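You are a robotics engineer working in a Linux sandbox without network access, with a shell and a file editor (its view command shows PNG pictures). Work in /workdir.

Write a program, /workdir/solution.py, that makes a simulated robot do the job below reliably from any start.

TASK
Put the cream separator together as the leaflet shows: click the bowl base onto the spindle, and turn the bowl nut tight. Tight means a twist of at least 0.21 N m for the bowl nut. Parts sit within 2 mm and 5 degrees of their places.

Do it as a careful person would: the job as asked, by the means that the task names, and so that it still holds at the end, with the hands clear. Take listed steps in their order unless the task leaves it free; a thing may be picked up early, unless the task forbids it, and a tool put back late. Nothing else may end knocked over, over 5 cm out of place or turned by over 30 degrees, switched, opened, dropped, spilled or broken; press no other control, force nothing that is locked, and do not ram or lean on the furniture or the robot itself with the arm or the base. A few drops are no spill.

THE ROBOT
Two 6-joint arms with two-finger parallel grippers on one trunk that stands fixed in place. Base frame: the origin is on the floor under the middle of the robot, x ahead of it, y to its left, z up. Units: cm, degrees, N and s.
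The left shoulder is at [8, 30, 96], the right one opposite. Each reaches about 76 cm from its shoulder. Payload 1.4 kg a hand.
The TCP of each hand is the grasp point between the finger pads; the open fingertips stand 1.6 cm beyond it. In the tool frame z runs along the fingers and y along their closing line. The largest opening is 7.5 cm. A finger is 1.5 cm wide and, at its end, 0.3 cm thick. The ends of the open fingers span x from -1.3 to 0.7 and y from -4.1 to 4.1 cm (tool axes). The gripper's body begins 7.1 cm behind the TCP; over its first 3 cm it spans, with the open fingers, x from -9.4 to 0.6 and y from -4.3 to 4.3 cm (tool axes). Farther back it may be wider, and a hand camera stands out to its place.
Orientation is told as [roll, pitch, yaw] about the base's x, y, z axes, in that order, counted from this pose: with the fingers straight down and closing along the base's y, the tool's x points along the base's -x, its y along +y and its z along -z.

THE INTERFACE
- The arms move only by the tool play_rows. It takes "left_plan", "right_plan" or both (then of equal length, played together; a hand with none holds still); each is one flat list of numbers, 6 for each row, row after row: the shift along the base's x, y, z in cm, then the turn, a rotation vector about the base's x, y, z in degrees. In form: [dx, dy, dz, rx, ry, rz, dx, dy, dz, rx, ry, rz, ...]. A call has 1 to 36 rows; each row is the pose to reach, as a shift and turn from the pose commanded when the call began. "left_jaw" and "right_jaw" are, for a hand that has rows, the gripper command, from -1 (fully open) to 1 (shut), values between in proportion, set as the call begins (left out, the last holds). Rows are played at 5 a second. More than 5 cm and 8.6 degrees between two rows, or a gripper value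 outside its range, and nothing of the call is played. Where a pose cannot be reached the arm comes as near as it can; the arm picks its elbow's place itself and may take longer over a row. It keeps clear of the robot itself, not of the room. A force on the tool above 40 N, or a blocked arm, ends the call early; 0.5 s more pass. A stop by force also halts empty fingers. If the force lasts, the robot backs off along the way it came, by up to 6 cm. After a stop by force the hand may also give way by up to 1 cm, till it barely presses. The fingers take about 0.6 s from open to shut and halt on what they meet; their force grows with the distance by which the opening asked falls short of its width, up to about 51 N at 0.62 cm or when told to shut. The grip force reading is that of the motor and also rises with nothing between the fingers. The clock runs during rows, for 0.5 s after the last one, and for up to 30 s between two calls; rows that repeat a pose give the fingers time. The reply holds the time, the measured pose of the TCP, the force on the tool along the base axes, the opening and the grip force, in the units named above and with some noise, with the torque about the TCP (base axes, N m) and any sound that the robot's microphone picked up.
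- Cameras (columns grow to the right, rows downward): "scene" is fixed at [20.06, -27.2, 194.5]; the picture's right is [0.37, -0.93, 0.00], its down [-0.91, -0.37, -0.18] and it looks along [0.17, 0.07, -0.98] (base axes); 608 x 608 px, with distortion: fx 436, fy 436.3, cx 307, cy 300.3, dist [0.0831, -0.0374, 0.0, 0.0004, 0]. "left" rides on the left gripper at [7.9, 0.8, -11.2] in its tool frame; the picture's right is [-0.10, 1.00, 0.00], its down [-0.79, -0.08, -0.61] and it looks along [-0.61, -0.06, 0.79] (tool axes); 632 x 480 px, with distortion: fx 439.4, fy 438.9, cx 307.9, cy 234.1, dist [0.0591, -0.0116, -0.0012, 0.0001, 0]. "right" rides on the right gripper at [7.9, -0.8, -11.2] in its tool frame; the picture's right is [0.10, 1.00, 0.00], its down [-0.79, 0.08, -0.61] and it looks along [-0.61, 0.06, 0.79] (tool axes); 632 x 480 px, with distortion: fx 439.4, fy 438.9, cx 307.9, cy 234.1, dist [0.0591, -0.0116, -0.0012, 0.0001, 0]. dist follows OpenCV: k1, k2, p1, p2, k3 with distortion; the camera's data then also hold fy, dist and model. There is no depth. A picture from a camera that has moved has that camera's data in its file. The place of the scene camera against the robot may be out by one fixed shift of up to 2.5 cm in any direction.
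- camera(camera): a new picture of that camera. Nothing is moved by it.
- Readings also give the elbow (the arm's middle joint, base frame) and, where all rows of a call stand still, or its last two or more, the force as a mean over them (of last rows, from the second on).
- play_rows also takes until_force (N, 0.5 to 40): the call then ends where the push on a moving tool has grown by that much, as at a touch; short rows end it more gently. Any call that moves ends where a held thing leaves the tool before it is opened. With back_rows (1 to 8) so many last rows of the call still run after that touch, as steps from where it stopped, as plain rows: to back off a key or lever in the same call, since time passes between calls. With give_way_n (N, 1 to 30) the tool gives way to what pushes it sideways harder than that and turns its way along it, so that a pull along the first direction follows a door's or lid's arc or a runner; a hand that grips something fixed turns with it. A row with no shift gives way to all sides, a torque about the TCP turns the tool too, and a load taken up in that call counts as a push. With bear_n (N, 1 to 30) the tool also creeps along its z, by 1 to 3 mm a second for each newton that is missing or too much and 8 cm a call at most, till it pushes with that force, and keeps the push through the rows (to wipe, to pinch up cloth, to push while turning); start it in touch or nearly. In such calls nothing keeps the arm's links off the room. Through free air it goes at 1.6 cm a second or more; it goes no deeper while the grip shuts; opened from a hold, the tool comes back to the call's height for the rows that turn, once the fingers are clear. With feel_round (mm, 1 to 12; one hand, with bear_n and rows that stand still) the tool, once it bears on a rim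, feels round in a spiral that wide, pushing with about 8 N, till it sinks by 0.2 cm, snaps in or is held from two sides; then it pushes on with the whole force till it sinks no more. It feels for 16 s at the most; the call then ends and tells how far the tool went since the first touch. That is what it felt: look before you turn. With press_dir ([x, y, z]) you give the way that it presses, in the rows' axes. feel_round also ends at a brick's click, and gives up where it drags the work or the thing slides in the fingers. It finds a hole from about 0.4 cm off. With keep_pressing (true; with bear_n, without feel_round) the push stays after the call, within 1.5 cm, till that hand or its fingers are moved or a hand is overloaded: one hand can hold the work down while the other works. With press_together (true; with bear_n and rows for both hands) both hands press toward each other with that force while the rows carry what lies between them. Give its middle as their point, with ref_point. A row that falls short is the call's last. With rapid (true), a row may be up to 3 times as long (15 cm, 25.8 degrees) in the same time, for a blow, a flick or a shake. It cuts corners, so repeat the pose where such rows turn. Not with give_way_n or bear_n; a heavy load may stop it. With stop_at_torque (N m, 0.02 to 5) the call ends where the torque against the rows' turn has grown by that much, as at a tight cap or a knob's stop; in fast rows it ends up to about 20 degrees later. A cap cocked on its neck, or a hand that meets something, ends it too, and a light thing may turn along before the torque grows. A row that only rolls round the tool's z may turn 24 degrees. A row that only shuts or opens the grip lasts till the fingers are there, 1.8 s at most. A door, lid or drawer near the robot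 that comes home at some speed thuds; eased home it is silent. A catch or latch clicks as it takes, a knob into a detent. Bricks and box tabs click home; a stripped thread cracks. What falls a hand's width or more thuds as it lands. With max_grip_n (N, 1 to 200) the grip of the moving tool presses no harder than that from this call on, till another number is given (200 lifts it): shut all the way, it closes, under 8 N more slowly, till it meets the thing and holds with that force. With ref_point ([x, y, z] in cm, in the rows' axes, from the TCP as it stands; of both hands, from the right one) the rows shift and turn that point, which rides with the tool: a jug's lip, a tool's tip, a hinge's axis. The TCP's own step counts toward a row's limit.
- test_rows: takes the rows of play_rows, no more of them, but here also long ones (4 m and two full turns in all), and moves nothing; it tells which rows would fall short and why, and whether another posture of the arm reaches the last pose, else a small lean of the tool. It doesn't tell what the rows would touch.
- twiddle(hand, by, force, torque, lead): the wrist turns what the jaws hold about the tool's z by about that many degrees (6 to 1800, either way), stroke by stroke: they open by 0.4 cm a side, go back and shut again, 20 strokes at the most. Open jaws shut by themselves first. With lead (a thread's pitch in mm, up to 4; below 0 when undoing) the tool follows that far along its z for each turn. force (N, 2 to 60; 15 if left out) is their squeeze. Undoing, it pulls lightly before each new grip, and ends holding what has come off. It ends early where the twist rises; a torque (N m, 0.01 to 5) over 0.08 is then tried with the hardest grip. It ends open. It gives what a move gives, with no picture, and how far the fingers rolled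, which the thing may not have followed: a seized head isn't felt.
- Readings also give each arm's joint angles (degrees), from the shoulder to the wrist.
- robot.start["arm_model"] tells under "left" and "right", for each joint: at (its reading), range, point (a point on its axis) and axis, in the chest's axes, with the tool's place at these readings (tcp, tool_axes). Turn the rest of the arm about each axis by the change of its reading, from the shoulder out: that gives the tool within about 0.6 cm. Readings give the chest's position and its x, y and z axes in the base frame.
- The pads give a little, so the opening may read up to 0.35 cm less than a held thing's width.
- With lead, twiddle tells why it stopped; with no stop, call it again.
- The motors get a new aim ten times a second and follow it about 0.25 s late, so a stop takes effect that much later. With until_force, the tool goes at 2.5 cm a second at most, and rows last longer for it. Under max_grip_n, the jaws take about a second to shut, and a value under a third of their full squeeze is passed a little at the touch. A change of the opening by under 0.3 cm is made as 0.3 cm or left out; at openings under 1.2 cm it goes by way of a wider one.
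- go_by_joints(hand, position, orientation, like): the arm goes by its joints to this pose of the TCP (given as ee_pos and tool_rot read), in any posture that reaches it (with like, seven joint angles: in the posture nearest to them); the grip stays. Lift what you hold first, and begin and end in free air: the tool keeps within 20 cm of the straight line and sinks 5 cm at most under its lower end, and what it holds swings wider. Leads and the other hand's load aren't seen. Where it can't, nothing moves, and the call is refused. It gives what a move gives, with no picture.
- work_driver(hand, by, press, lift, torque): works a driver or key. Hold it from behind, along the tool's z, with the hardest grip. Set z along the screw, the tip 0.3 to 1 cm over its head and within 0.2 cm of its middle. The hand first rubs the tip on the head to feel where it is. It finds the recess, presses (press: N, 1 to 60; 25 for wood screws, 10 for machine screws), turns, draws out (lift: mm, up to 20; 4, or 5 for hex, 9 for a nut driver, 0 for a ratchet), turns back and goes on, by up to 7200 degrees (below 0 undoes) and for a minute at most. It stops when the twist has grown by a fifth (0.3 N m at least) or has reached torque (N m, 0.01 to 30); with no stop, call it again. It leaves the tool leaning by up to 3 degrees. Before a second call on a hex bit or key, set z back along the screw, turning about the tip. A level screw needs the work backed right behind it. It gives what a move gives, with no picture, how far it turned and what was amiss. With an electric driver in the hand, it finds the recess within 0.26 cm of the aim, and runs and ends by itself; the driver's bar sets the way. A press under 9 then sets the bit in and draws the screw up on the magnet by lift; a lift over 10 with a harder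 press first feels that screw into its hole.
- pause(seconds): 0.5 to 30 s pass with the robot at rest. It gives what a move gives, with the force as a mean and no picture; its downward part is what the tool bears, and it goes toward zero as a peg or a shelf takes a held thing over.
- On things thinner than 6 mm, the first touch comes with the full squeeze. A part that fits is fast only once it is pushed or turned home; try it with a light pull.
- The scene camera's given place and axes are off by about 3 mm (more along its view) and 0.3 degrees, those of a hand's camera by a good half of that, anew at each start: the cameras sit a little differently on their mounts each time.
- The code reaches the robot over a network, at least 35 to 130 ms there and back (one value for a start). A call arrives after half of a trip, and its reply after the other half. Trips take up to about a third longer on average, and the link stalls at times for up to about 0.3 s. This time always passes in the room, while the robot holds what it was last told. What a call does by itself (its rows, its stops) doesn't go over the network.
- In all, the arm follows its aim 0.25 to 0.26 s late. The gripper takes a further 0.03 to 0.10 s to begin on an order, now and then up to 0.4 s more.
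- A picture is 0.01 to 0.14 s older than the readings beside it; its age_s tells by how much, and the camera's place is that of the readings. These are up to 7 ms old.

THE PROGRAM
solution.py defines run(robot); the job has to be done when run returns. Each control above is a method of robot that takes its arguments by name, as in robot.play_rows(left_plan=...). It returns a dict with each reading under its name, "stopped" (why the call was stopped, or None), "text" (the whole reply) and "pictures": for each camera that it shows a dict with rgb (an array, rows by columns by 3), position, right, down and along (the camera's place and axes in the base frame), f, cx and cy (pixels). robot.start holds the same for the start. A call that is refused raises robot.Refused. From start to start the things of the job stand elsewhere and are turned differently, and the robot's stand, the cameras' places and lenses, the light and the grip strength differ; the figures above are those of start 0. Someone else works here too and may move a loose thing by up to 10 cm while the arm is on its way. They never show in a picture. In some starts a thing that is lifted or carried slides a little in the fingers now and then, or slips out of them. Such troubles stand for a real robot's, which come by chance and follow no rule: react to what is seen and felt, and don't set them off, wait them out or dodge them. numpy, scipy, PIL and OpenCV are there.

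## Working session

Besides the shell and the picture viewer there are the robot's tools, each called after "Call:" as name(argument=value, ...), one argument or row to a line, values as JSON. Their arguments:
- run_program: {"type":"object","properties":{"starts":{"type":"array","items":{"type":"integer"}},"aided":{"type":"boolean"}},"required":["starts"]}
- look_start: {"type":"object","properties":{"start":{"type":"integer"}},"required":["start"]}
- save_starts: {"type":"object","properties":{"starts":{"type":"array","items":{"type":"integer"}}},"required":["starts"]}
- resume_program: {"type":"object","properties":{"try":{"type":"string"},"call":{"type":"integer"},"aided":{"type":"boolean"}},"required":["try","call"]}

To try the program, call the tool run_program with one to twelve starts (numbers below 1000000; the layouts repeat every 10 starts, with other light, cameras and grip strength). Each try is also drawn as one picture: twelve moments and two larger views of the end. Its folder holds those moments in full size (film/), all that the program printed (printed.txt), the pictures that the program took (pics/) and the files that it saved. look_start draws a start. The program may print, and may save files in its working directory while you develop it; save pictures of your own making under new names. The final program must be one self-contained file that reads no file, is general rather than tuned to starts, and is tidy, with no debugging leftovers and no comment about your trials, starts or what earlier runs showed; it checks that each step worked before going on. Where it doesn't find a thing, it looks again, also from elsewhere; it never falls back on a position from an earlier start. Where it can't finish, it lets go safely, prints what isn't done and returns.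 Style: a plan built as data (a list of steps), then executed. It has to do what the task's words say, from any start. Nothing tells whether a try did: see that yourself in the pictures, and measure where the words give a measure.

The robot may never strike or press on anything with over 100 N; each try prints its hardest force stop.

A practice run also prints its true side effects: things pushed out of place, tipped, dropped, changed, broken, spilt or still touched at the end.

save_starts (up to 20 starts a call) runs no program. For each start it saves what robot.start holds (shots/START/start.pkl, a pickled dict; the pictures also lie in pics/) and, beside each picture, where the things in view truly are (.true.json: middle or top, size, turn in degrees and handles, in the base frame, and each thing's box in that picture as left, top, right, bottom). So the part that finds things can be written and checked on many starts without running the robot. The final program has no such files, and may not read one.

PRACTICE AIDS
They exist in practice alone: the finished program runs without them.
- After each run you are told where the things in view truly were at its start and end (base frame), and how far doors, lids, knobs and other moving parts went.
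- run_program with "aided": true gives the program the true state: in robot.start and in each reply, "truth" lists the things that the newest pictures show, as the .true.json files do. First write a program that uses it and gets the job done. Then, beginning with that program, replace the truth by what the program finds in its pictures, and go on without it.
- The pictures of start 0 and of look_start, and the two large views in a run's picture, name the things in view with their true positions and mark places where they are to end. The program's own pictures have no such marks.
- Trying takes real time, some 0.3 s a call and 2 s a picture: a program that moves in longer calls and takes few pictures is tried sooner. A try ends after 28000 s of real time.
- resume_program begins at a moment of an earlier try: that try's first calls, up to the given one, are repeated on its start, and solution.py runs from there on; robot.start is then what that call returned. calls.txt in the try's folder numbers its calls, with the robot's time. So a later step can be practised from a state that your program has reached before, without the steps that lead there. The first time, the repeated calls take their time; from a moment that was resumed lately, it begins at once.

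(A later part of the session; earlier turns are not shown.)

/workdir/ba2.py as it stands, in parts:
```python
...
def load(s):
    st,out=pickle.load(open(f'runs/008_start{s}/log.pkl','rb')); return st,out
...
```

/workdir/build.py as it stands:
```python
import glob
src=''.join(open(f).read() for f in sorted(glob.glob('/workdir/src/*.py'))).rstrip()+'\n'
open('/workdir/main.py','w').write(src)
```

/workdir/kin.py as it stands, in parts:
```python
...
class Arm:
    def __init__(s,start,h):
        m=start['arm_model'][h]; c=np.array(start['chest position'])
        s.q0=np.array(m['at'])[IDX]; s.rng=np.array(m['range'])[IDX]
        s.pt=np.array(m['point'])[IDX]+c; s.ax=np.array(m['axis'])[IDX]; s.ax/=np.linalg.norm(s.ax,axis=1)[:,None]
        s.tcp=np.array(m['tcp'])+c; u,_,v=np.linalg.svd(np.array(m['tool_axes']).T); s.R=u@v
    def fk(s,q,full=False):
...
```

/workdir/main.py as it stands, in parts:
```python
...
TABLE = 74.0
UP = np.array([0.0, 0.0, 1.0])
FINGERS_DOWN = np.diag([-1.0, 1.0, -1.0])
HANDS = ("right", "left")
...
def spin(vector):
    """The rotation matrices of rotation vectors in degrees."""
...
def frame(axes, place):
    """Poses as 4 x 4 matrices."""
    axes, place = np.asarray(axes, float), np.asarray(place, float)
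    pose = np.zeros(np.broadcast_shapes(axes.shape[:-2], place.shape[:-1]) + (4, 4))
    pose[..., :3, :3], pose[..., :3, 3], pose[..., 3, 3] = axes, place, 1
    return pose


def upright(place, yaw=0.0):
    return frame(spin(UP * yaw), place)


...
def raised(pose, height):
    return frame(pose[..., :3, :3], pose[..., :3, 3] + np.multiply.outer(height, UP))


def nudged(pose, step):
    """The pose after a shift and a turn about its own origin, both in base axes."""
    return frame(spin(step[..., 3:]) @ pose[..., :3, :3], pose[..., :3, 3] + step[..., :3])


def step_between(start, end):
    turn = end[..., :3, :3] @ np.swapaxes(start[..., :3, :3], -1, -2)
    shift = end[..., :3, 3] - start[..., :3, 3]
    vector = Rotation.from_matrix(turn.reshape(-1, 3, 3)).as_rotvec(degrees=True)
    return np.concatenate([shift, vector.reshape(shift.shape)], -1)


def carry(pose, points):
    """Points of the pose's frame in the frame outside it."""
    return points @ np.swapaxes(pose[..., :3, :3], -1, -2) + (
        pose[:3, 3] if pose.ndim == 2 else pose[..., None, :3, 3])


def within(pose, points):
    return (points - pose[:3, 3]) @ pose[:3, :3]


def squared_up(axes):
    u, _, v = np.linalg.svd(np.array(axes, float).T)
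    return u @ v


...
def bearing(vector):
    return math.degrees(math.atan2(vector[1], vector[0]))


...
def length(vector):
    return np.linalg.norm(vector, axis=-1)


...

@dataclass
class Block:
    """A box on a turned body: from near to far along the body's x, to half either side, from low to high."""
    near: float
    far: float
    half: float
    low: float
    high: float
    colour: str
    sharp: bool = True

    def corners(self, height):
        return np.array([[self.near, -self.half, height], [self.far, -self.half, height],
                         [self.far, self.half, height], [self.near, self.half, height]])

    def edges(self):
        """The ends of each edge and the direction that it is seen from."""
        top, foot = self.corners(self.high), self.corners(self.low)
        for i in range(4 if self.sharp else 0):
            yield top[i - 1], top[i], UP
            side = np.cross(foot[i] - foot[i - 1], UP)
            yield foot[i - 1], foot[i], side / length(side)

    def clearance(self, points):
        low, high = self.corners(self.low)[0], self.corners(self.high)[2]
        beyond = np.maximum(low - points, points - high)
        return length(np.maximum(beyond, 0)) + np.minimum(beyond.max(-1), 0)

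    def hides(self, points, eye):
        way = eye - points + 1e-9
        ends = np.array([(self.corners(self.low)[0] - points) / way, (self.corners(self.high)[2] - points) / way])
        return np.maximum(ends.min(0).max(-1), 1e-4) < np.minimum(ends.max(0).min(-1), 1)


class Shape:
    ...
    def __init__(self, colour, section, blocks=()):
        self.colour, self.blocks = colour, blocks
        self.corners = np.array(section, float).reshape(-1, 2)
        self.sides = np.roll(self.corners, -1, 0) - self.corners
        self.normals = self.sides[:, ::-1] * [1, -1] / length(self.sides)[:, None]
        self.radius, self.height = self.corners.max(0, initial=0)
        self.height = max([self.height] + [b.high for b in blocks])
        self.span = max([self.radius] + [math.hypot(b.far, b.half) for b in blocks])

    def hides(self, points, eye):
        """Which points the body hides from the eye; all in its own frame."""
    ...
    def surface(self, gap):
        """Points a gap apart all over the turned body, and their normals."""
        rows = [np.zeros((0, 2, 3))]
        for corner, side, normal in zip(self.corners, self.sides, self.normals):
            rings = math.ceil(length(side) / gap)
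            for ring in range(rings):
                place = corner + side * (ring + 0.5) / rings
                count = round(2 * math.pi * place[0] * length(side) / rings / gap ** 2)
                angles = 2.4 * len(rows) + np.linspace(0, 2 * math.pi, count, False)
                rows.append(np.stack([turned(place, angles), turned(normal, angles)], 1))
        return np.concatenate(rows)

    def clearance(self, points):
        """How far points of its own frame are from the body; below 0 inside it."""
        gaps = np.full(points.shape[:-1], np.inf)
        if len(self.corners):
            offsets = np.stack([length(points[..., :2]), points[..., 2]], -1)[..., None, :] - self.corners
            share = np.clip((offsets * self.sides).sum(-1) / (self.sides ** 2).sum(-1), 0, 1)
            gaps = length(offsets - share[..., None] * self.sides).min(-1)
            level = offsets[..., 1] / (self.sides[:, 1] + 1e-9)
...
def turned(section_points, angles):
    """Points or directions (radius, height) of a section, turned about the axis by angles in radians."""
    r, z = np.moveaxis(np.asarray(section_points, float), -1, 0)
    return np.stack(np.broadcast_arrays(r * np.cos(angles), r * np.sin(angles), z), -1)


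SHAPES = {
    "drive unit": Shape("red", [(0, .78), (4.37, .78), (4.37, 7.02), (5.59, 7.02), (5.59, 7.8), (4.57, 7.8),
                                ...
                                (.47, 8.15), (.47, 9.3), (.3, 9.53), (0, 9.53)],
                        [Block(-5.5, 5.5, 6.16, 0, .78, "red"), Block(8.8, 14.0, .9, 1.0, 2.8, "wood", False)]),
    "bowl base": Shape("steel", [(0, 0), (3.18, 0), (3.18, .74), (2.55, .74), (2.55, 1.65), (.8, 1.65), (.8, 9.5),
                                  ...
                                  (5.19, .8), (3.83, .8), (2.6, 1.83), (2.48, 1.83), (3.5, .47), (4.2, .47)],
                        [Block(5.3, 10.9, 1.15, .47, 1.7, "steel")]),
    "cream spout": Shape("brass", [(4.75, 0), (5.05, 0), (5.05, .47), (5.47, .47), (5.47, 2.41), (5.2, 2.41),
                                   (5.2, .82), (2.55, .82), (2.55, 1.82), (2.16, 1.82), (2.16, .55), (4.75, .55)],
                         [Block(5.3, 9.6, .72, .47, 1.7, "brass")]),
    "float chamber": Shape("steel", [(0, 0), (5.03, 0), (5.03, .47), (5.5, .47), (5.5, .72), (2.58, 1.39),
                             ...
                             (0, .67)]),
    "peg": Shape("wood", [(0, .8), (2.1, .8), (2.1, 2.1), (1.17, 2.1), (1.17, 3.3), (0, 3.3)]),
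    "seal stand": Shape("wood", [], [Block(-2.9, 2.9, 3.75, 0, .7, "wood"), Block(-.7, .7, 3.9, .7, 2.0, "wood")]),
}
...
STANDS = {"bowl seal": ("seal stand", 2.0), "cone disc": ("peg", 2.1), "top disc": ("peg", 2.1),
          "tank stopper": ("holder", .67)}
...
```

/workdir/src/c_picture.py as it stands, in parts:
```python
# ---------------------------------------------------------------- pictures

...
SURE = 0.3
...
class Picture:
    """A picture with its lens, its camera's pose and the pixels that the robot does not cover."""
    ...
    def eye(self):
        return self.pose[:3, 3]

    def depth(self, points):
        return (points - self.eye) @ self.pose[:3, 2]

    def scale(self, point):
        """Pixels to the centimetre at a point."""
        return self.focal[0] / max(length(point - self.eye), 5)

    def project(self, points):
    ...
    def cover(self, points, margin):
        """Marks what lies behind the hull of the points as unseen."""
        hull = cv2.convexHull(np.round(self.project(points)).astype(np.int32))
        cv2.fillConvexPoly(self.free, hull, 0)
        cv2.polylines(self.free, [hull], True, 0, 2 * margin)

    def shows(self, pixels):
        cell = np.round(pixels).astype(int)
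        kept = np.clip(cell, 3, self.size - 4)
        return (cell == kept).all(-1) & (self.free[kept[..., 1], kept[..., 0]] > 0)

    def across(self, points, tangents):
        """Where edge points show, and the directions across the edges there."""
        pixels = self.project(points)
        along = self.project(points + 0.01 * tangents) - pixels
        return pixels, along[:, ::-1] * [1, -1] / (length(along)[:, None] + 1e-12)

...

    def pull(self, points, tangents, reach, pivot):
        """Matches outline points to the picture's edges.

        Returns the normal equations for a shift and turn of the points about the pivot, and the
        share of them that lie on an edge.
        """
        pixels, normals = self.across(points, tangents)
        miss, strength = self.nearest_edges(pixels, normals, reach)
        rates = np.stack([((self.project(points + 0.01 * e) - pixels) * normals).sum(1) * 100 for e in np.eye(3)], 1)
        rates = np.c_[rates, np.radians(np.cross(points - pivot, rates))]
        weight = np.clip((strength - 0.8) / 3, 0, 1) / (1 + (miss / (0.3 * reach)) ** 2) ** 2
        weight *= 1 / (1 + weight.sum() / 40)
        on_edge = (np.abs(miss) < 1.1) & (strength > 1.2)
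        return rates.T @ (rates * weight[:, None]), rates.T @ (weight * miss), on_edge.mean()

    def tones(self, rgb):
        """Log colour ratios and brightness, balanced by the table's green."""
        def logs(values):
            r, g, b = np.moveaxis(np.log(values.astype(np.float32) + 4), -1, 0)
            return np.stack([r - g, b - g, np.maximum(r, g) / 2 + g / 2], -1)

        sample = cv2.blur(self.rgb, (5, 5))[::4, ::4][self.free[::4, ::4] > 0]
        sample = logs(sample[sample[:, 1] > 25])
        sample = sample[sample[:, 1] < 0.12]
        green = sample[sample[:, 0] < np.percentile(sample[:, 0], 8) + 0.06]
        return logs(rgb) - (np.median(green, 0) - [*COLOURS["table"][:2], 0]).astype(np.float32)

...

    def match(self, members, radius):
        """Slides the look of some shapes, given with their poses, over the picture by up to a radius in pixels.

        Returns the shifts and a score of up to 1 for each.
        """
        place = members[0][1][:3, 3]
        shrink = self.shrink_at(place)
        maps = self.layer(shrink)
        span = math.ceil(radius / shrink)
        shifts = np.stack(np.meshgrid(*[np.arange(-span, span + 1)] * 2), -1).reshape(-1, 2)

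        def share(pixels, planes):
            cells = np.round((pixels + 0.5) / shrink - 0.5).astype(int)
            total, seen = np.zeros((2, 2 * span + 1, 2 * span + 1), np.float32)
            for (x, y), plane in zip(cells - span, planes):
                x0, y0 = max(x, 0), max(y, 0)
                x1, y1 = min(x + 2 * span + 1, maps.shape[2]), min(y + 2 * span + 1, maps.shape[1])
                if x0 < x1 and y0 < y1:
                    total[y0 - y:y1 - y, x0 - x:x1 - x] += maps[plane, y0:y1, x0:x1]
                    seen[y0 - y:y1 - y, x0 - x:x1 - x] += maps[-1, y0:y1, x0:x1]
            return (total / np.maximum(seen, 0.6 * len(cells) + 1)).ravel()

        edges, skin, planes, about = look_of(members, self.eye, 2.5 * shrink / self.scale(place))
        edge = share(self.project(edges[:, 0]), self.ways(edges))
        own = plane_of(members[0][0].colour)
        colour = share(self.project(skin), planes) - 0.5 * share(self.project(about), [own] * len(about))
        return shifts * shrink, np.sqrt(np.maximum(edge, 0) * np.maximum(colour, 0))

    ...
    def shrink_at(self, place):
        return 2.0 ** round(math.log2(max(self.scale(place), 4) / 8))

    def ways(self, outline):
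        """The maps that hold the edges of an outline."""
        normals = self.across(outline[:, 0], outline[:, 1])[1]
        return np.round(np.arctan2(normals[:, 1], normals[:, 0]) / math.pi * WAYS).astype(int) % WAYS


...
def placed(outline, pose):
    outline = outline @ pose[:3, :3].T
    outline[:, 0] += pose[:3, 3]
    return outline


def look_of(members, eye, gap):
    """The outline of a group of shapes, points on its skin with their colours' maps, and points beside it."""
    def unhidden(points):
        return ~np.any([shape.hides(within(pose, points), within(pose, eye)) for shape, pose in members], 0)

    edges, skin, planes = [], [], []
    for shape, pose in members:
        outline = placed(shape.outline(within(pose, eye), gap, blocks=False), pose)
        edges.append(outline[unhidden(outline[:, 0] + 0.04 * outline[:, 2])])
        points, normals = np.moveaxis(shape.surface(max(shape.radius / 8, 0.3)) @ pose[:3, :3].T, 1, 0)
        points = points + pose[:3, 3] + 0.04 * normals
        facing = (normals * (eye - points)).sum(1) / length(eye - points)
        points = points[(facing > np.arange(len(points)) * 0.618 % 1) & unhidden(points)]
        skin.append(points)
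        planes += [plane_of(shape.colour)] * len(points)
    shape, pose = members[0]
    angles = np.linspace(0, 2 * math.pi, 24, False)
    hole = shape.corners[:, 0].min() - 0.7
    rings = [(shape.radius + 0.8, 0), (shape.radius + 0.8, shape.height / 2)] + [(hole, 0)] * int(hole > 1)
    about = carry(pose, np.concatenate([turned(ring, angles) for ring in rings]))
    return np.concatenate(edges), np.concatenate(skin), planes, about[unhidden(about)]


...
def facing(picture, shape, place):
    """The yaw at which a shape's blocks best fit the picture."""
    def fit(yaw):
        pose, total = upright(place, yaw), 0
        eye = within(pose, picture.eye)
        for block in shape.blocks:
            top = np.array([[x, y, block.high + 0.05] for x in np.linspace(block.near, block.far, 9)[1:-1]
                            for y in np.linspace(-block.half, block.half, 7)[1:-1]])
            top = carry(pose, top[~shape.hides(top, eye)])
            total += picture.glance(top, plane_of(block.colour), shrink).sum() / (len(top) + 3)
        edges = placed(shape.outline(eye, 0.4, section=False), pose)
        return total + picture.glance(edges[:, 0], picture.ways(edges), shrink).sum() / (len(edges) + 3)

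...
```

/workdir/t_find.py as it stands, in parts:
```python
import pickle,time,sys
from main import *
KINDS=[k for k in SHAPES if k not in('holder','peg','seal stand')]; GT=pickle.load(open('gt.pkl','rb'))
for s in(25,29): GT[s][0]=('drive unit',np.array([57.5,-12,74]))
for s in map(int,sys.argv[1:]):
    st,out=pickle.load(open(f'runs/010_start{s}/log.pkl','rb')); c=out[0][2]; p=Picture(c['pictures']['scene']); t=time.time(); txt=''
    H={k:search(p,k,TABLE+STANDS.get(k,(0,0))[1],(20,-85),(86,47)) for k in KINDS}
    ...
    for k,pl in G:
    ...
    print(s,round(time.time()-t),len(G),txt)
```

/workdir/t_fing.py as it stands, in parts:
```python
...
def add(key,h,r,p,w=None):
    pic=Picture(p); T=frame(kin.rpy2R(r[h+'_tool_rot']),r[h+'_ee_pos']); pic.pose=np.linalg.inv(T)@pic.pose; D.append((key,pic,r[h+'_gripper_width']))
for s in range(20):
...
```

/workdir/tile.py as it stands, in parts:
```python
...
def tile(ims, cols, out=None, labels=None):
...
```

View /workdir/v/a.png

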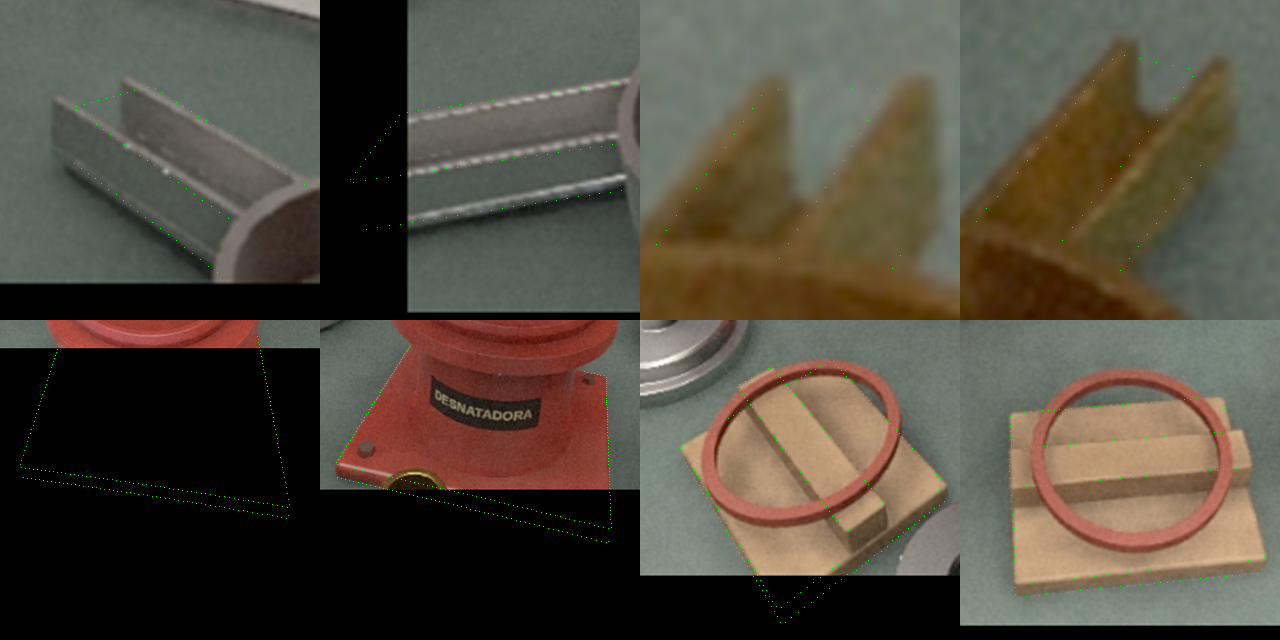

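```bash
cd /workdir && python3 - <<'EOF'
s=open('src/b_shapes.py').read()
a=s.index('@dataclass\nclass Block'); b=s.index('    def edges(self):')
s=s[:a]+'''@dataclass
class Block:
    """A box on a turned body, by its extents in the body's frame. Only a sharp one's edges are looked for."""
    x: tuple
    y: tuple
    z: tuple
    colour: str
    sharp: bool = True

    def __post_init__(self):
        self.low, self.high = np.array([self.x, self.y, self.z], float).T

    def corners(self, height):
        return np.array([[self.x[i], self.y[j], height] for i, j in ((0, 0), (1, 0), (1, 1), (0, 1))])

'''+s[b:]
s=s.replace("top, foot = self.corners(self.high), self.corners(self.low)","foot, top = map(self.corners, self.z)")
s=s.replace('''        low, high = self.corners(self.low)[0], self.corners(self.high)[2]
        beyond = np.maximum(low - points, points - high)''','''        beyond = np.maximum(self.low - points, points - self.high)''')
s=s.replace("np.array([(self.corners(self.low)[0] - points) / way, (self.corners(self.high)[2] - points) / way])","np.array([(self.low - points) / way, (self.high - points) / way])")
s=s.replace("[b.high for b in blocks]","[block.z[1] for block in blocks]").replace("[math.hypot(b.far, b.half) for b in blocks]","[length(block.corners(0)).max() for block in blocks]")
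s=s.replace('''[Block(-5.5, 5.5, 6.16, 0, .78, "red"), Block(8.8, 14.0, .9, 1.0, 2.8, "wood", False)]''','''[Block((-5.37, 5.37), (-6.14, 6.14), (0, .76), "red"),
                         Block((4.4, 8.8), (-.8, .8), (1, 6.5), "steel", False),
                         Block((8.8, 14), (-1, 1), (1, 3), "wood", False)]''')
s=s.replace('''[Block(5.3, 10.9, 1.15, .47, 1.7, "steel")]''','''channel(10.9, 1.15, 1.68, "steel")''').replace('''[Block(5.3, 9.6, .72, .47, 1.7, "brass")]''','''channel(9.6, .72, 1.75, "brass")''')
s=s.replace('''[Block(-2.9, 2.9, 3.75, 0, .7, "wood"), Block(-.7, .7, 3.9, .7, 2.0, "wood")]),''','''[Block((-2.96, 2.96), (-3.76, 3.76), (0, .77), "wood"),
                                     Block((-.68, .68), (-3.78, 3.78), (.77, 1.98), "wood")]),''')
s=s.replace('''(1.17, 3.3), (0, 3.3)]),''','''(1.17, 3.3), (0, 3.3)],
                 [Block((-4.2, 4.2), (-4.2, 4.2), (0, .8), "wood", False)]),''')
s=s.replace('SHAPES = {','''def channel(end, half, height, colour):
    """A spout's channel: two walls and a floor."""
    walls = [Block((5.3, end), sides, (.47, height), colour) for sides in ((-half, .22 - half), (half - .22, half))]
    return walls + [Block((5.3, end), (-half, half), (.48, .7), colour, False)]


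SHAPES = {''')
s=s.replace('''        return np.concatenate(rows)

    def clearance''','''        return np.concatenate(rows)

    def hull(self):
        """Points that stand for the body where it must keep clear of others."""
        angles = np.linspace(0, 2 * math.pi, 16, False)
        tips = [block.corners(z) * [share, 1, 1] for block in self.blocks for z in block.z for share in (1, .8)]
        return np.concatenate([turned(corner, angles) for corner in self.corners] + tips)

    def clearance''')
open('src/b_shapes.py','w').write(s)
s=open('src/c_picture.py').read()
s=s.replace('''            top = np.array([[x, y, block.high + 0.05] for x in np.linspace(block.near, block.far, 9)[1:-1]
                            for y in np.linspace(-block.half, block.half, 7)[1:-1]])''','''            top = np.array([[x, y, block.z[1] + 0.05] for x in np.linspace(*block.x, 9)[1:-1]
                            for y in np.linspace(*block.y, 7)[1:-1]])''')
s=s.replace("def match(self, members, radius):","def match(self, members, radius, others=()):")
s=s.replace("look_of(members, self.eye, 2.5 * shrink / self.scale(place))","look_of(members, others, self.eye, 2.5 * shrink / self.scale(place))")
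s=s.replace('''def look_of(members, eye, gap):''','''def in_sight(points, eye, bodies):
    """Which points none of the bodies, each a shape and its pose, hides from the eye."""
    seen = np.ones(len(points), bool)
    for shape, pose in bodies:
        seen[seen] = ~shape.hides(within(pose, points[seen]), within(pose, eye))
    return seen


def look_of(members, others, eye, gap):''')
s=s.replace('''        return ~np.any([shape.hides(within(pose, points), within(pose, eye)) for shape, pose in members], 0)''','''        return in_sight(points, eye, [*members, *others])''')
s=s.replace("0.6 * len(cells) + 1)","0.5 * len(cells) + 8)")
s=s.replace('''    def pull(self, points, tangents, reach, pivot):''','''    def outline(self, shape, pose, others):
        """The points of a shape's outline, in its own frame, that this picture should show."""
        local = shape.outline(within(pose, self.eye), 4 / self.scale(pose[:3, 3]))
        points, _, out = np.moveaxis(placed(local, pose), 1, 0)
        seen = self.shows(self.project(points)) & (self.depth(points) > 4)
        seen[seen] = in_sight((points + 0.04 * out)[seen], self.eye, others)
        return local[seen]

    def pull(self, outline, reach, pivot):''')
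s=s.replace('''        pixels, normals = self.across(points, tangents)
        miss, strength''','''        points, slack = outline[:, 0], max(1.0, self.scale(outline[:, 0].mean(0)) / 22)
        reach *= slack
        pixels, normals = self.across(points, outline[:, 1])
        miss, strength''')
s=s.replace("weight *= 1 / (1 + weight.sum() / 40)","weight *= 0.4 / (1 + weight.sum() / 60) / slack ** 2")
s=s.replace("(np.abs(miss) < 1.1) &","(np.abs(miss) < slack) &")
s=s.replace('''    def tones(self, rgb):''','''    def measure(self, shape, guess, others, pivot, spread):
        """Fits a shape's pose to the picture, from a guess with a covariance of shift and turn about the pivot.

        Returns the pose and the share of its outline that lies on edges.
        """
        joint = frame(np.eye(3), pivot)
        hung, firmness = np.linalg.inv(joint) @ guess, np.linalg.inv(spread)
        middle = carry(guess, UP * shape.height / 2)
        shifts, scores = self.match([(shape, guess)], 3 * math.sqrt(spread.diagonal()[:3].max()) * self.scale(middle), others)
        slid = self.pose[:3, :2] @ shifts[scores.argmax()] * self.depth(middle) / self.focal[0]
        fits = []
        for shift, reaches in ((np.zeros(3), (5, 4, 3, 2, 2)), (slid, (9, 7, 5, 4, 3, 2, 2))):
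            moved, share = nudged(joint, np.append(shift, np.zeros(3))), 0
            for reach in reaches:
                outline = placed(self.outline(shape, moved @ hung, others), moved @ hung)
                if len(outline) < 12:
                    share = 0
                    break
                info, draw, share = self.pull(outline, reach, moved[:3, 3])
                moved = nudged(moved, np.linalg.solve(info + firmness, draw - firmness @ step_between(joint, moved)))
            fits.append((moved @ hung, share))
        return max(fits, key=lambda fit: fit[1])

    def tones(self, rgb):''')
open('src/c_picture.py','w').write(s)
EOF
cat > src/d_arm.py <<'EOF'
# ---------------------------------------------------------------- the arms

class Belief:
    """One Gaussian over everything uncertain: the arms' flaws, the scene camera's and the things' places."""

    def __init__(self):
        self.mean, self.cov = np.zeros(0), np.zeros((0, 0))

    def add(self, mean, cov):
        cells = np.arange(len(mean)) + len(self.mean)
        self.mean, self.cov = np.append(self.mean, mean), np.pad(self.cov, (0, len(mean)))
        self.cov[np.ix_(cells, cells)] = cov
        return cells

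    def blur(self, cells, spread, keep=1.0):
        self.mean[cells] *= keep
        self.cov[cells] *= keep
        self.cov[:, cells] *= keep
        self.cov[cells, cells] += np.square(spread)

    def set(self, cells, mean, spread, like=None):
        """Gives cells a new value that is as sure as other cells are, less a spread of its own."""
        self.cov[cells] = 0 if like is None else self.cov[like]
        self.cov[:, cells] = 0 if like is None else self.cov[:, like]
        self.mean[cells] = mean
        self.blur(cells, spread)


class Chain:
    """An arm's geometry.

    Its flaws are a shift and turn at each joint and at the tool, a drift of the tool, and how far the
    joints sag under the arm's weight.
    """
    WEIGHTS = ((1, 1.2), (2, 1.0), (3, 0.5), (5, 0.8))

    def __init__(self, start, side):
        model = start["arm_model"][side]
        chest = frame(squared_up(start["chest axes"]), start["chest position"])
        real = [i for i, axis in enumerate(model["axis"]) if any(axis)]
        self.home, self.limits = np.array(model["at"])[real], np.array(model["range"], float)[real]
        self.limits[2, 0] = max(self.limits[2, 0], 15)
        axes = np.array(model["axis"])[real] @ chest[:3, :3].T
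        self.axes = axes / length(axes)[:, None]
        self.pivots = carry(chest, np.vstack([np.array(model["point"])[real], model["tcp"]]))
        self.tool = frame(chest[:3, :3] @ squared_up(model["tool_axes"]), self.pivots[6])

    def doubt(self):
        """The covariance of the flaws before anything is seen."""
        cov = np.diag(np.square([.5, .5, .6, .7, .7, .7] + [.1, .1, .1, .25, .25, .25] * 5
                                + [.15, .15, .15, 1, 1, 1] + list(DRIFT) + [0, .12, .2, .5, .5, 0]))
        for i, axis in enumerate(self.axes):
            cov[6 * i + 3:6 * i + 6, 6 * i + 3:6 * i + 6] += np.outer(axis, axis) * 1.7 ** 2
        return cov

    def links(self, joints, flaws=None):
        """How the pieces before each joint, and the tool, are moved from where they are in the model."""
        def about(turn, pivot, shift=0):
            return frame(turn, pivot - turn @ pivot + shift)

        if flaws is not None:
            joints = joints + flaws[48:] * self.loads(joints)
            bends = flaws[:42].reshape(7, 6)
        turns = spin(self.axes * (joints - self.home)[..., None])
        motion, motions = np.broadcast_to(np.eye(4), joints.shape[:-1] + (4, 4)), []
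        for i, pivot in enumerate(self.pivots):
            if flaws is not None:
                motion = motion @ about(spin(bends[i, 3:]), pivot, bends[i, :3])
            motions.append(motion)
            if i < 6:
                motion = motion @ about(turns[..., i, :, :], pivot)
        return np.stack(motions, -3)

    def hinges(self, links):
        pivots = (links[..., :3, :3] @ self.pivots[..., None])[..., 0] + links[..., :3, 3]
        return pivots, (links[..., :6, :3, :3] @ self.axes[..., None])[..., 0]

    def loads(self, joints):
        """The torque of the arm's weight about each joint, N m."""
        pivots, axes = self.hinges(self.links(joints))
        total = 0
        for i, mass in self.WEIGHTS:
            levers = pivots[..., i:i + 2, :].mean(-2, keepdims=True) - pivots[..., :6, :]
            total = total + (np.cross(levers, -0.098 * mass * UP) * axes).sum(-1) * (np.arange(6) <= i)
        return total

    def pose(self, joints, flaws=None):
        pose = self.links(joints, flaws)[..., 6, :, :] @ self.tool
        return pose if flaws is None else nudged(pose, flaws[42:48])

    def rates(self, joints):
        """The tool's shift and turn for a degree of each joint, one joint to a row."""
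        pivots, axes = self.hinges(self.links(joints))
        return np.concatenate([np.radians(np.cross(axes, pivots[..., 6:, :] - pivots[..., :6, :])), axes], -1)

    def flaw_rates(self, joints, flaws):
        """How each flaw shifts and turns the tool about the base's origin, one flaw to a row."""
        links = self.links(joints, flaws)
        pivots, axes = self.hinges(links)
        rows = []
        for turn, pivot in zip([*links[:, :3, :3], np.eye(3)], [*pivots, pivots[6]]):
            rows += [np.c_[turn.T, np.zeros((3, 3))], np.c_[np.radians(np.cross(pivot, turn.T)), turn.T]]
        rows.append(np.c_[np.radians(np.cross(pivots[:6], axes)), axes] * self.loads(joints)[:, None])
        return np.vstack(rows)

    def solve(self, poses, seed, flaws=None):
        """The joints for tool poses, and how far short they fall."""
        joints = np.broadcast_to(seed, poses.shape[:-2] + (6,)).astype(float)
        weight = np.array([1, 1, 1, .35, .35, .35])
        for _ in range(25):
            miss = step_between(self.pose(joints, flaws), poses) * weight
            if length(miss).max() < 1e-3:
                break
            rates = self.rates(joints) * weight
            normal = rates @ np.swapaxes(rates, -1, -2) + 1e-4 * np.eye(6)
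            step = np.linalg.solve(normal, rates @ miss[..., None])[..., 0]
            held = (joints <= self.limits[:, 0]) & (step < 0) | (joints >= self.limits[:, 1]) & (step > 0)
            step = np.linalg.solve(normal + 1e3 * held[..., None] * np.eye(6), rates @ miss[..., None])[..., 0]
            step /= np.maximum(np.abs(step).max(-1, keepdims=True) / 25, 1)
            joints = np.clip(joints + step, *self.limits.T)
        return joints, length(miss)


DRIFT = np.array([.05, .05, .05, .1, .1, .1])
LAG = np.array([.29, .81, .31, .39, .40, .33])      # degrees by which friction keeps each joint behind
STIFFNESS = np.array([80, 80, 80, 10, 10, 10])      # N m for a radian
SIDEWAYS = [0, 4, 5]                                # the joints that rest while the tool goes up or down
FULL_OPENING = 7.5
# A finger in the tool frame, with y counted from its pad: its outline as the hand's camera sees it ...
FINGER_LINES = [[(.71, 2.37, -5), (.70, .74, -1.1), (.70, .26, 1.6), (.69, 0, 1.59)],
                [(-.44, 0, 1.6), (-1.73, 0, .12), (-3.66, 0, -2.8)]]
# ... and its sections: z, least x and thickness. Its greatest x is the same all along.
FINGER_SECTIONS = np.array([(1.6, -.5, .28), (0, -2, .55), (-1.1, -3.1, .75), (-2.8, -4.8, 1.45), (-4.6, -9, 2.2),
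                            (-6.2, -9, 2.6)])
FINGER_BACK = 0.7


def finger_points(opening, heights):
    """The corners of both fingers' sections at heights along the tool's z: finger, height, corner, xyz."""
    back, thickness = (np.interp(heights, FINGER_SECTIONS[::-1, 0], FINGER_SECTIONS[::-1, i]) for i in (1, 2))
    corners = [np.stack(np.broadcast_arrays(x, opening / 2 + y, heights), -1)
               for x in (FINGER_BACK, (FINGER_BACK + back) / 2, back) for y in (0, thickness)]
    return np.stack(corners, 1) * np.array([[1, 1, 1], [1, -1, 1]])[:, None, None]


class Stopped(Trouble):
    """A move that the robot ended early."""


class Arm:
    """One arm with its camera. Poses are true ones, as far as the belief knows the arm's flaws."""

    def __init__(self, robot, side, belief):
        self.robot, self.side, self.belief = robot, side, belief
        self.chain = Chain(robot.start, side)
        self.cells = belief.add(np.zeros(54), self.chain.doubt())
        self.joints = self.chain.home
        self.read(robot.start)
        self.mount = np.linalg.inv(self.chain.pose(self.joints)) @ Picture(robot.start["pictures"][side]).pose
        self.fingers, self.finger_fits = np.eye(4), []
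        self.wish, self.aim, self.looked = (self.joints.copy() for _ in range(3))
        self.ways, self.bias, self.strain = np.zeros((3, 6))
        self.load, self.hold = None, None

    @property
    def flaws(self):
        return self.belief.mean[self.cells]

    def read(self, reading):
        axes = Rotation.from_euler("xyz", reading[self.side + "_tool_rot"], degrees=True).as_matrix()
        self.joints = self.chain.solve(frame(axes @ FINGERS_DOWN, reading[self.side + "_ee_pos"]), self.joints)[0]
        self.opening, self.reading = reading[self.side + "_gripper_width"], reading

    def pose(self, joints=None):
        return self.chain.pose(self.joints if joints is None else joints, self.flaws) @ self.fingers

    def azimuth(self, place):
        return bearing(place - self.chain.pivots[0])

    def distance(self, place):
        return length((place - self.chain.pivots[0])[..., :2])

    def solve(self, poses):
        seed = np.tile([0., 30, 80, 30, 90, 0], poses.shape[:-2] + (1,))
        away = poses[..., :3, 3] - self.chain.pivots[0]
        seed[..., 0] = np.degrees(np.arctan2(away[..., 1], away[..., 0]))
        return self.chain.solve(poses @ np.linalg.inv(self.fingers), seed, self.flaws)

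    def reaches(self, poses):
        """The joints for poses, and which of these lie well within the arm's range."""
        joints, short = self.solve(poses)
        room = np.minimum(joints - self.chain.limits[:, 0], self.chain.limits[:, 1] - joints).min(-1)
        return joints, (short < 0.02) & (room > 6)

    # The camera

    def camera_pose(self):
        return self.chain.pose(self.joints, self.flaws) @ self.mount

    def camera_rates(self):
        return self.chain.flaw_rates(self.joints, self.flaws)

    def snap(self):
        """A new picture, with the gripper marked in it."""
        picture = Picture(self.robot.camera(camera=self.side)["pictures"][self.side])
        self.joints = self.chain.solve(picture.pose @ np.linalg.inv(self.mount), self.joints)[0]
        keep = math.exp(-length(self.joints - self.looked) / 25)
        self.belief.blur(self.cells[42:48], DRIFT * math.sqrt(1.3 - keep ** 2), keep)
        self.belief.blur(self.cells[5:6], 0.08)
        self.looked = self.joints
        picture.pose = self.mount
        if self.load is None and len(self.finger_fits) < 6:
            self.find_fingers(picture)
        for finger in carry(self.fingers, finger_points(self.opening, FINGER_SECTIONS[:, 0]).reshape(-1, 3)).reshape(2, -1, 6, 3):
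            for pair in zip(finger, finger[1:]):
                picture.cover(np.vstack(pair), 3)
        rail = np.array([[FINGER_BACK, y, z] for y in (-7, 7) for z in (-6.0, -9.5)])
        picture.cover(carry(self.fingers, rail), 4)
        picture.pose = self.camera_pose()
        return picture

    def find_fingers(self, picture):
        """Measures where the fingers truly are before the camera."""
        rows = []
        for line, side in itertools.product(FINGER_LINES, (1, -1)):
            ends = (np.array(line) + [0, self.opening / 2, 0]) * [1, side, 1]
            for start, end in zip(ends, ends[1:]):
                count = max(3, int(length(end - start) / 0.12))
                places = start + np.outer((np.arange(count) + 0.5) / count, end - start)
                rows.append(np.stack(np.broadcast_arrays(places, end - start), 1))
        outline, firmness = np.concatenate(rows), np.diag(1 / np.square([.2, .2, .2, .05, .05, .05]))
        pose = self.fingers
        for reach in (12, 9, 6, 4, 3, 2, 2):
            info, draw, share = picture.pull(placed(outline, pose), reach, pose[:3, 3])
            pose = nudged(pose, np.linalg.solve(info + firmness, draw - firmness @ step_between(np.eye(4), pose)))
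        if share > 0.55:
            self.finger_fits.append(step_between(np.eye(4), pose))
            self.fingers = nudged(np.eye(4), np.median(self.finger_fits, 0))

    def spheres(self, opening):
        """Spheres (x, y, z, radius in the tool frame) that hold the hand, its camera and the wrist."""
        fingers = finger_points(opening, np.array([1.6, 1.1, .5, 0, -.6, -1.2, -2, -2.8, -3.7, -4.6, -6.2]))
        fingers = fingers.reshape(-1, 3)
        palm = [(x, y, -7.2, 1.0) for x in np.arange(-8.6, 0.1, 1.2) for y in np.arange(-4.8, 4.9, 1.2)]
        wrist = [(-4.4, 0, z, 5.5) for z in (-12.5, -16, -20, -24)]
        rod = [(*(self.mount[:3, 3] * [share, share, 1]), 1.2) for share in (0, .2, .4, .6, .8)]
        return np.vstack([np.c_[fingers, 0.05 * (1.6 - fingers[:, 2])], palm, wrist, rod, [*self.mount[:3, 3], 2.4]])

    # Moves

    def play(self, path, **options):
        """Plays rows of joint angles, each sent ahead by the lag that friction will cause."""
        for first in range(0, len(path), 36):
            aims = []
            for joints in path[first:first + 36]:
                self.ways = np.clip(self.ways + (joints - self.wish) / 0.15, -1, 1)
                self.wish = joints
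                aims.append(joints + LAG * self.ways + self.bias + self.strain)
            self.send(np.array(aims), **options)

    def send(self, aims, **options):
        rows = step_between(self.chain.pose(self.aim), self.chain.pose(aims))
        self.read(self.robot.play_rows(**{self.side + "_plan": rows.ravel().tolist()}, **options))
        self.aim = aims[-1]
        if self.reading["stopped"]:
            self.wish, self.aim = self.joints, self.joints + self.bias
            self.ways, self.strain = np.zeros((2, 6))
            raise Stopped(self.reading["stopped"])

    def ramp(self, stations, pace=3.0):
        """Rows through joint stations, no more than the pace in centimetres apart."""
        rows = []
        for start, end in zip(stations, stations[1:]):
            way = np.abs(end - start) @ length(self.chain.rates((start + end) / 2)[:, :3])
            turn = np.abs(end - start).sum()
            poses = self.chain.pose(np.linspace(start, end, 2 + int(max(way / 8, turn / 15))))
            steps = step_between(poses[:-1], poses[1:])
            longest = max(length(steps[:, :3]).max(), length(steps[:, 3:]).max() / 2)
            rows += list(np.linspace(start, end, 1 + max(1, math.ceil(longest * len(steps) / pace)))[1:])
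        return np.array(rows)

    def run_up(self, pose):
        """The joints from which the tool comes down to a pose with every joint well under way."""
        goal, above = self.solve(raised(pose, np.array([0, 2.5])))[0]
        lead = above - goal
        lead[SIDEWAYS] = -1
        return goal + np.sign(lead) * np.maximum(np.abs(lead), 1.4)

    def settle(self, pose, below=0.0, within_cm=0.06, point=np.zeros(3)):
        """Comes to a pose from above, again and again, till a point of the tool is truly over its place.

        The resting joints are set for the pose a height below, as they will not follow a short way down.
        """
        goal, lower = self.solve(raised(pose, np.array([0, -below])))[0]
        goal[SIDEWAYS] = lower[SIDEWAYS]
        start = self.run_up(pose)
        for attempt in range(8):
            self.play(np.vstack([self.ramp([self.wish, start], 1.5), np.linspace(start, goal, 6), goal]))
            self.bias += np.clip(goal - self.joints, -1, 1) * max(0.8 - 0.2 * attempt, 0.35)
            miss = carry(self.pose(), point) - carry(self.pose(goal), point)
            if length(miss * [1, 1, 0.3]) < within_cm * (1 + 0.12 * attempt):
                break
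        log("  settle", attempt + 1, miss, "bias", self.bias)  # DEV

    def slide(self, goal, pace=0.5):
        """Goes straight up or down to a pose with the resting joints slack."""
        start = self.pose(self.wish)
        way = step_between(start, goal)
        count = max(2, math.ceil(length(way[:3]) / pace))
        path = self.solve(nudged(start, np.outer(np.arange(1, count + 1) / count, way)))[0]
        path[:, SIDEWAYS] = self.wish[SIDEWAYS]
        self.ways[SIDEWAYS] = 0
        self.play(np.vstack([path, path[-1]]))

    def jaws(self, opening, force=200, rows=4):
        """Sets the fingers to an opening, pressing no harder than the force."""
        command = float(np.clip(1 - 2 * opening / FULL_OPENING, -1, 1))
        self.send(np.tile(self.aim, (rows, 1)), max_grip_n=force, **{self.side + "_jaw": command})

    def press(self, force, rows=5):
        """Bears on what the tool touches with a force in base axes, by aiming each joint beyond it."""
        torques = np.degrees(self.chain.rates(self.wish)[:, :3]) / 100 @ force
        strain = np.degrees(torques / STIFFNESS)
        rows = max(rows, math.ceil(np.abs(strain - self.strain).max() / 3))
        aims = self.aim + np.outer(np.minimum(np.arange(1, rows + 3) / rows, 1), strain - self.strain)
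        self.strain = strain
        self.send(aims)


EOF
cat > src/e_world.py <<'EOF'
# ---------------------------------------------------------------- what is known of the table

class Thing:
    """A part or a stand: where the belief has it, and whether it stands there."""

    def __init__(self, belief, kind):
        self.belief, self.kind, self.shape = belief, kind, SHAPES[kind]
        self.cells = belief.add(np.zeros(4), np.zeros((4, 4)))
        self.standing, self.fitted, self.stand = False, False, None

    @property
    def place(self):
        return self.belief.mean[self.cells[:3]]

    @property
    def yaw(self):
        return self.belief.mean[self.cells[3]]

    @property
    def pose(self):
        return upright(self.place, self.yaw)

    def put(self, place, yaw, spread, like=None):
        self.belief.set(self.cells, np.append(place, yaw), spread, like and like.cells)
        self.standing = True


class SceneCamera:
    def __init__(self, robot, belief):
        self.robot, self.belief = robot, belief
        self.given = Picture(robot.start["pictures"]["scene"]).pose
        self.cells = belief.add(np.zeros(6), np.diag(np.square([1.3, 1.3, 1.3, .25, .25, .25])))

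    def camera_pose(self):
        return nudged(self.given, self.belief.mean[self.cells])

    def camera_rates(self):
        turns = np.radians(np.cross(self.camera_pose()[:3, 3], np.eye(3)))
        return np.block([[np.eye(3), np.zeros((3, 3))], [turns, np.eye(3)]])

    def snap(self):
        picture = Picture(self.robot.camera(camera="scene")["pictures"]["scene"])
        picture.pose = self.camera_pose()
        return picture


class World:
    """The things on the table, and the cameras that tell where they are."""

    def __init__(self, robot):
        self.belief = Belief()
        self.arms = [Arm(robot, side, self.belief) for side in HANDS]
        self.scene = SceneCamera(robot, self.belief)
        self.things = []

    def add(self, kind):
        self.things.append(Thing(self.belief, kind))
        return self.things[-1]

    def standing(self, kind=None):
        return [thing for thing in self.things if thing.standing and kind in (None, thing.kind)]

    def bodies(self, *but):
        """The shapes and poses of everything that stands or is held."""
        held = [(arm.load.shape, arm.pose() @ arm.hold) for arm in self.arms if arm.load and arm.load not in but]
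        return held + [(thing.shape, thing.pose) for thing in self.standing() if thing not in but]

    def rates(self, camera, camera_rates, thing, pivot):
        """How each cell of the belief shifts and turns a thing, about a pivot, before a camera."""
        rates = np.zeros((6, len(self.belief.mean)))
        rates[[0, 1, 2, 5], thing.cells] = 1
        shifts, turns = camera_rates[:, :3], camera_rates[:, 3:]
        rates[:, camera.cells] = -np.c_[shifts + np.radians(np.cross(turns, pivot)), turns].T
        return rates

    def outlines(self, picture, things):
        outlines = {}
        for thing in things:
            middle = within(picture.pose, thing.place + UP * thing.shape.height / 2)
            if middle[2] > 3 and (np.abs(middle[:2]) < 0.8 * middle[2] + thing.shape.span).all():
                outlines[thing] = picture.outline(thing.shape, thing.pose, self.bodies(thing))
        return {thing: outline for thing, outline in outlines.items() if len(outline) > 20}

    def line_up(self, picture, camera, things):
        """Moves the belief to where the things roughly show, by the largest group of matches that agree."""
        belief, camera_rates, sightings = self.belief, camera.camera_rates(), []
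        for thing in things:
            middle = thing.place + UP * thing.shape.height / 2
            slopes = (picture.project(middle + 0.01 * np.eye(3)) - picture.project(middle)).T * 100
            rates = slopes @ self.rates(camera, camera_rates, thing, middle)[:3]
            doubt = math.sqrt(np.trace(rates @ belief.cov @ rates.T))
            if doubt > 2.5 and thing.shape.radius:
                shifts, scores = picture.match([(thing.shape, thing.pose)], min(2.5 * doubt + 4, 110), self.bodies(thing))
                if scores.max() > SURE:
                    sightings.append((scores.max(), rates, shifts[scores.argmax()], 1.5 * picture.shrink_at(middle)))
        sightings.sort(key=lambda sighting: -sighting[0])
        groups = [(0, 0)]
        for seed in range(min(len(sightings), 5)):
            change, cov, worth = np.zeros(len(belief.mean)), belief.cov, 0
            for score, rates, shift, noise in [sightings[seed], *sightings[:seed], *sightings[seed + 1:]]:
                firmness = np.linalg.inv(rates @ cov @ rates.T + noise ** 2 * np.eye(2))
                miss = shift - rates @ change
                if miss @ firmness @ miss < 14:
                    gain = cov @ rates.T @ firmness
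                    change, cov, worth = change + gain @ miss, cov - gain @ rates @ cov, worth + score
            groups.append((worth, change))
        belief.mean = belief.mean + max(groups, key=lambda group: group[0])[1]

    def study(self, picture, camera, trust=1.0):
        """Updates the belief by a picture. Returns, for each thing in view, the share of its outline on edges."""
        belief, prior = self.belief, self.belief.mean.copy()
        outlines = self.outlines(picture, self.standing())
        self.line_up(picture, camera, sorted(outlines, key=lambda thing: -len(outlines[thing]))[:10])
        for reach in (6, 4, 3, 2, 2):
            picture.pose, camera_rates = camera.camera_pose(), camera.camera_rates()
            if reach in (6, 3):
                outlines = self.outlines(picture, self.standing())
            info, draw, shares = np.zeros(belief.cov.shape), np.zeros(len(prior)), {}
            for thing, outline in outlines.items():
                own_info, own_draw, shares[thing] = picture.pull(placed(outline, thing.pose), reach, thing.place)
                if reach > 2 or shares[thing] > 0.3:
                    rates = self.rates(camera, camera_rates, thing, thing.place)
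                    info, draw = info + trust * rates.T @ own_info @ rates, draw + trust * rates.T @ own_draw
            cov = np.linalg.solve(np.eye(len(prior)) + belief.cov @ info, belief.cov)
            belief.mean = prior + cov @ (draw + info @ (belief.mean - prior))
        if shares and np.average(list(shares.values()), weights=[len(o) for o in outlines.values()]) > 0.36:
            belief.cov = (cov + cov.T) / 2
        else:
            log("  picture not matched", {t.kind: round(s, 2) for t, s in shares.items()})  # DEV
            belief.mean, shares = prior, {}
        picture.pose = camera.camera_pose()
        return shares

    def look(self, arm):
        """Takes and studies a hand's picture."""
        for thing in self.standing():
            self.belief.blur(thing.cells, [.004, .004, .002, .02])
        picture = arm.snap()
        before = arm.pose()  # DEV
        shares = self.study(picture, arm)
        log("  look", arm.side, "jump", step_between(before, arm.pose()), {t.kind[-5:]: round(s, 2) for t, s in shares.items()}); dev_picture(self, picture)  # DEV
        return picture, shares

    def enter(self, picture, thing, place, spread=3.0):
        """Takes a part, and the stand that it waits on, into the belief where a picture shows it."""
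        shape = thing.shape
        thing.put(place, facing(picture, shape, place) if shape.blocks else 0, [spread, spread, .03, 4])
        kind, height = STANDS.get(thing.kind, (None, 0))
        if kind and place[2] > TABLE + height / 2:
            thing.stand = thing.stand or self.add(kind)
            foot = place - UP * height
            yaw = 0 if SHAPES[kind].radius else facing(picture, SHAPES[kind], foot)
            thing.stand.put(foot, yaw, [.06, .06, .03, 4], thing)
        else:
            thing.stand = None

    def clearance(self, poses, spheres, *but):
        """How far spheres of the tool frame keep from the table and the standing things, for each tool pose."""
        points = carry(poses, spheres[:, :3])
        gaps = points[..., 2] - TABLE
        for thing in self.standing():
            local = within(thing.pose, points)
            near = (length(local[..., :2]) < thing.shape.span + spheres[:, 3] + 4) & (
                local[..., 2] < thing.shape.height + spheres[:, 3] + 4)
            if thing not in but and near.any():
                gaps[near] = np.minimum(gaps[near], thing.shape.clearance(local[near]))
        return (gaps - spheres[:, 3]).min(-1)


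EOF
```

```text
(no output)
```

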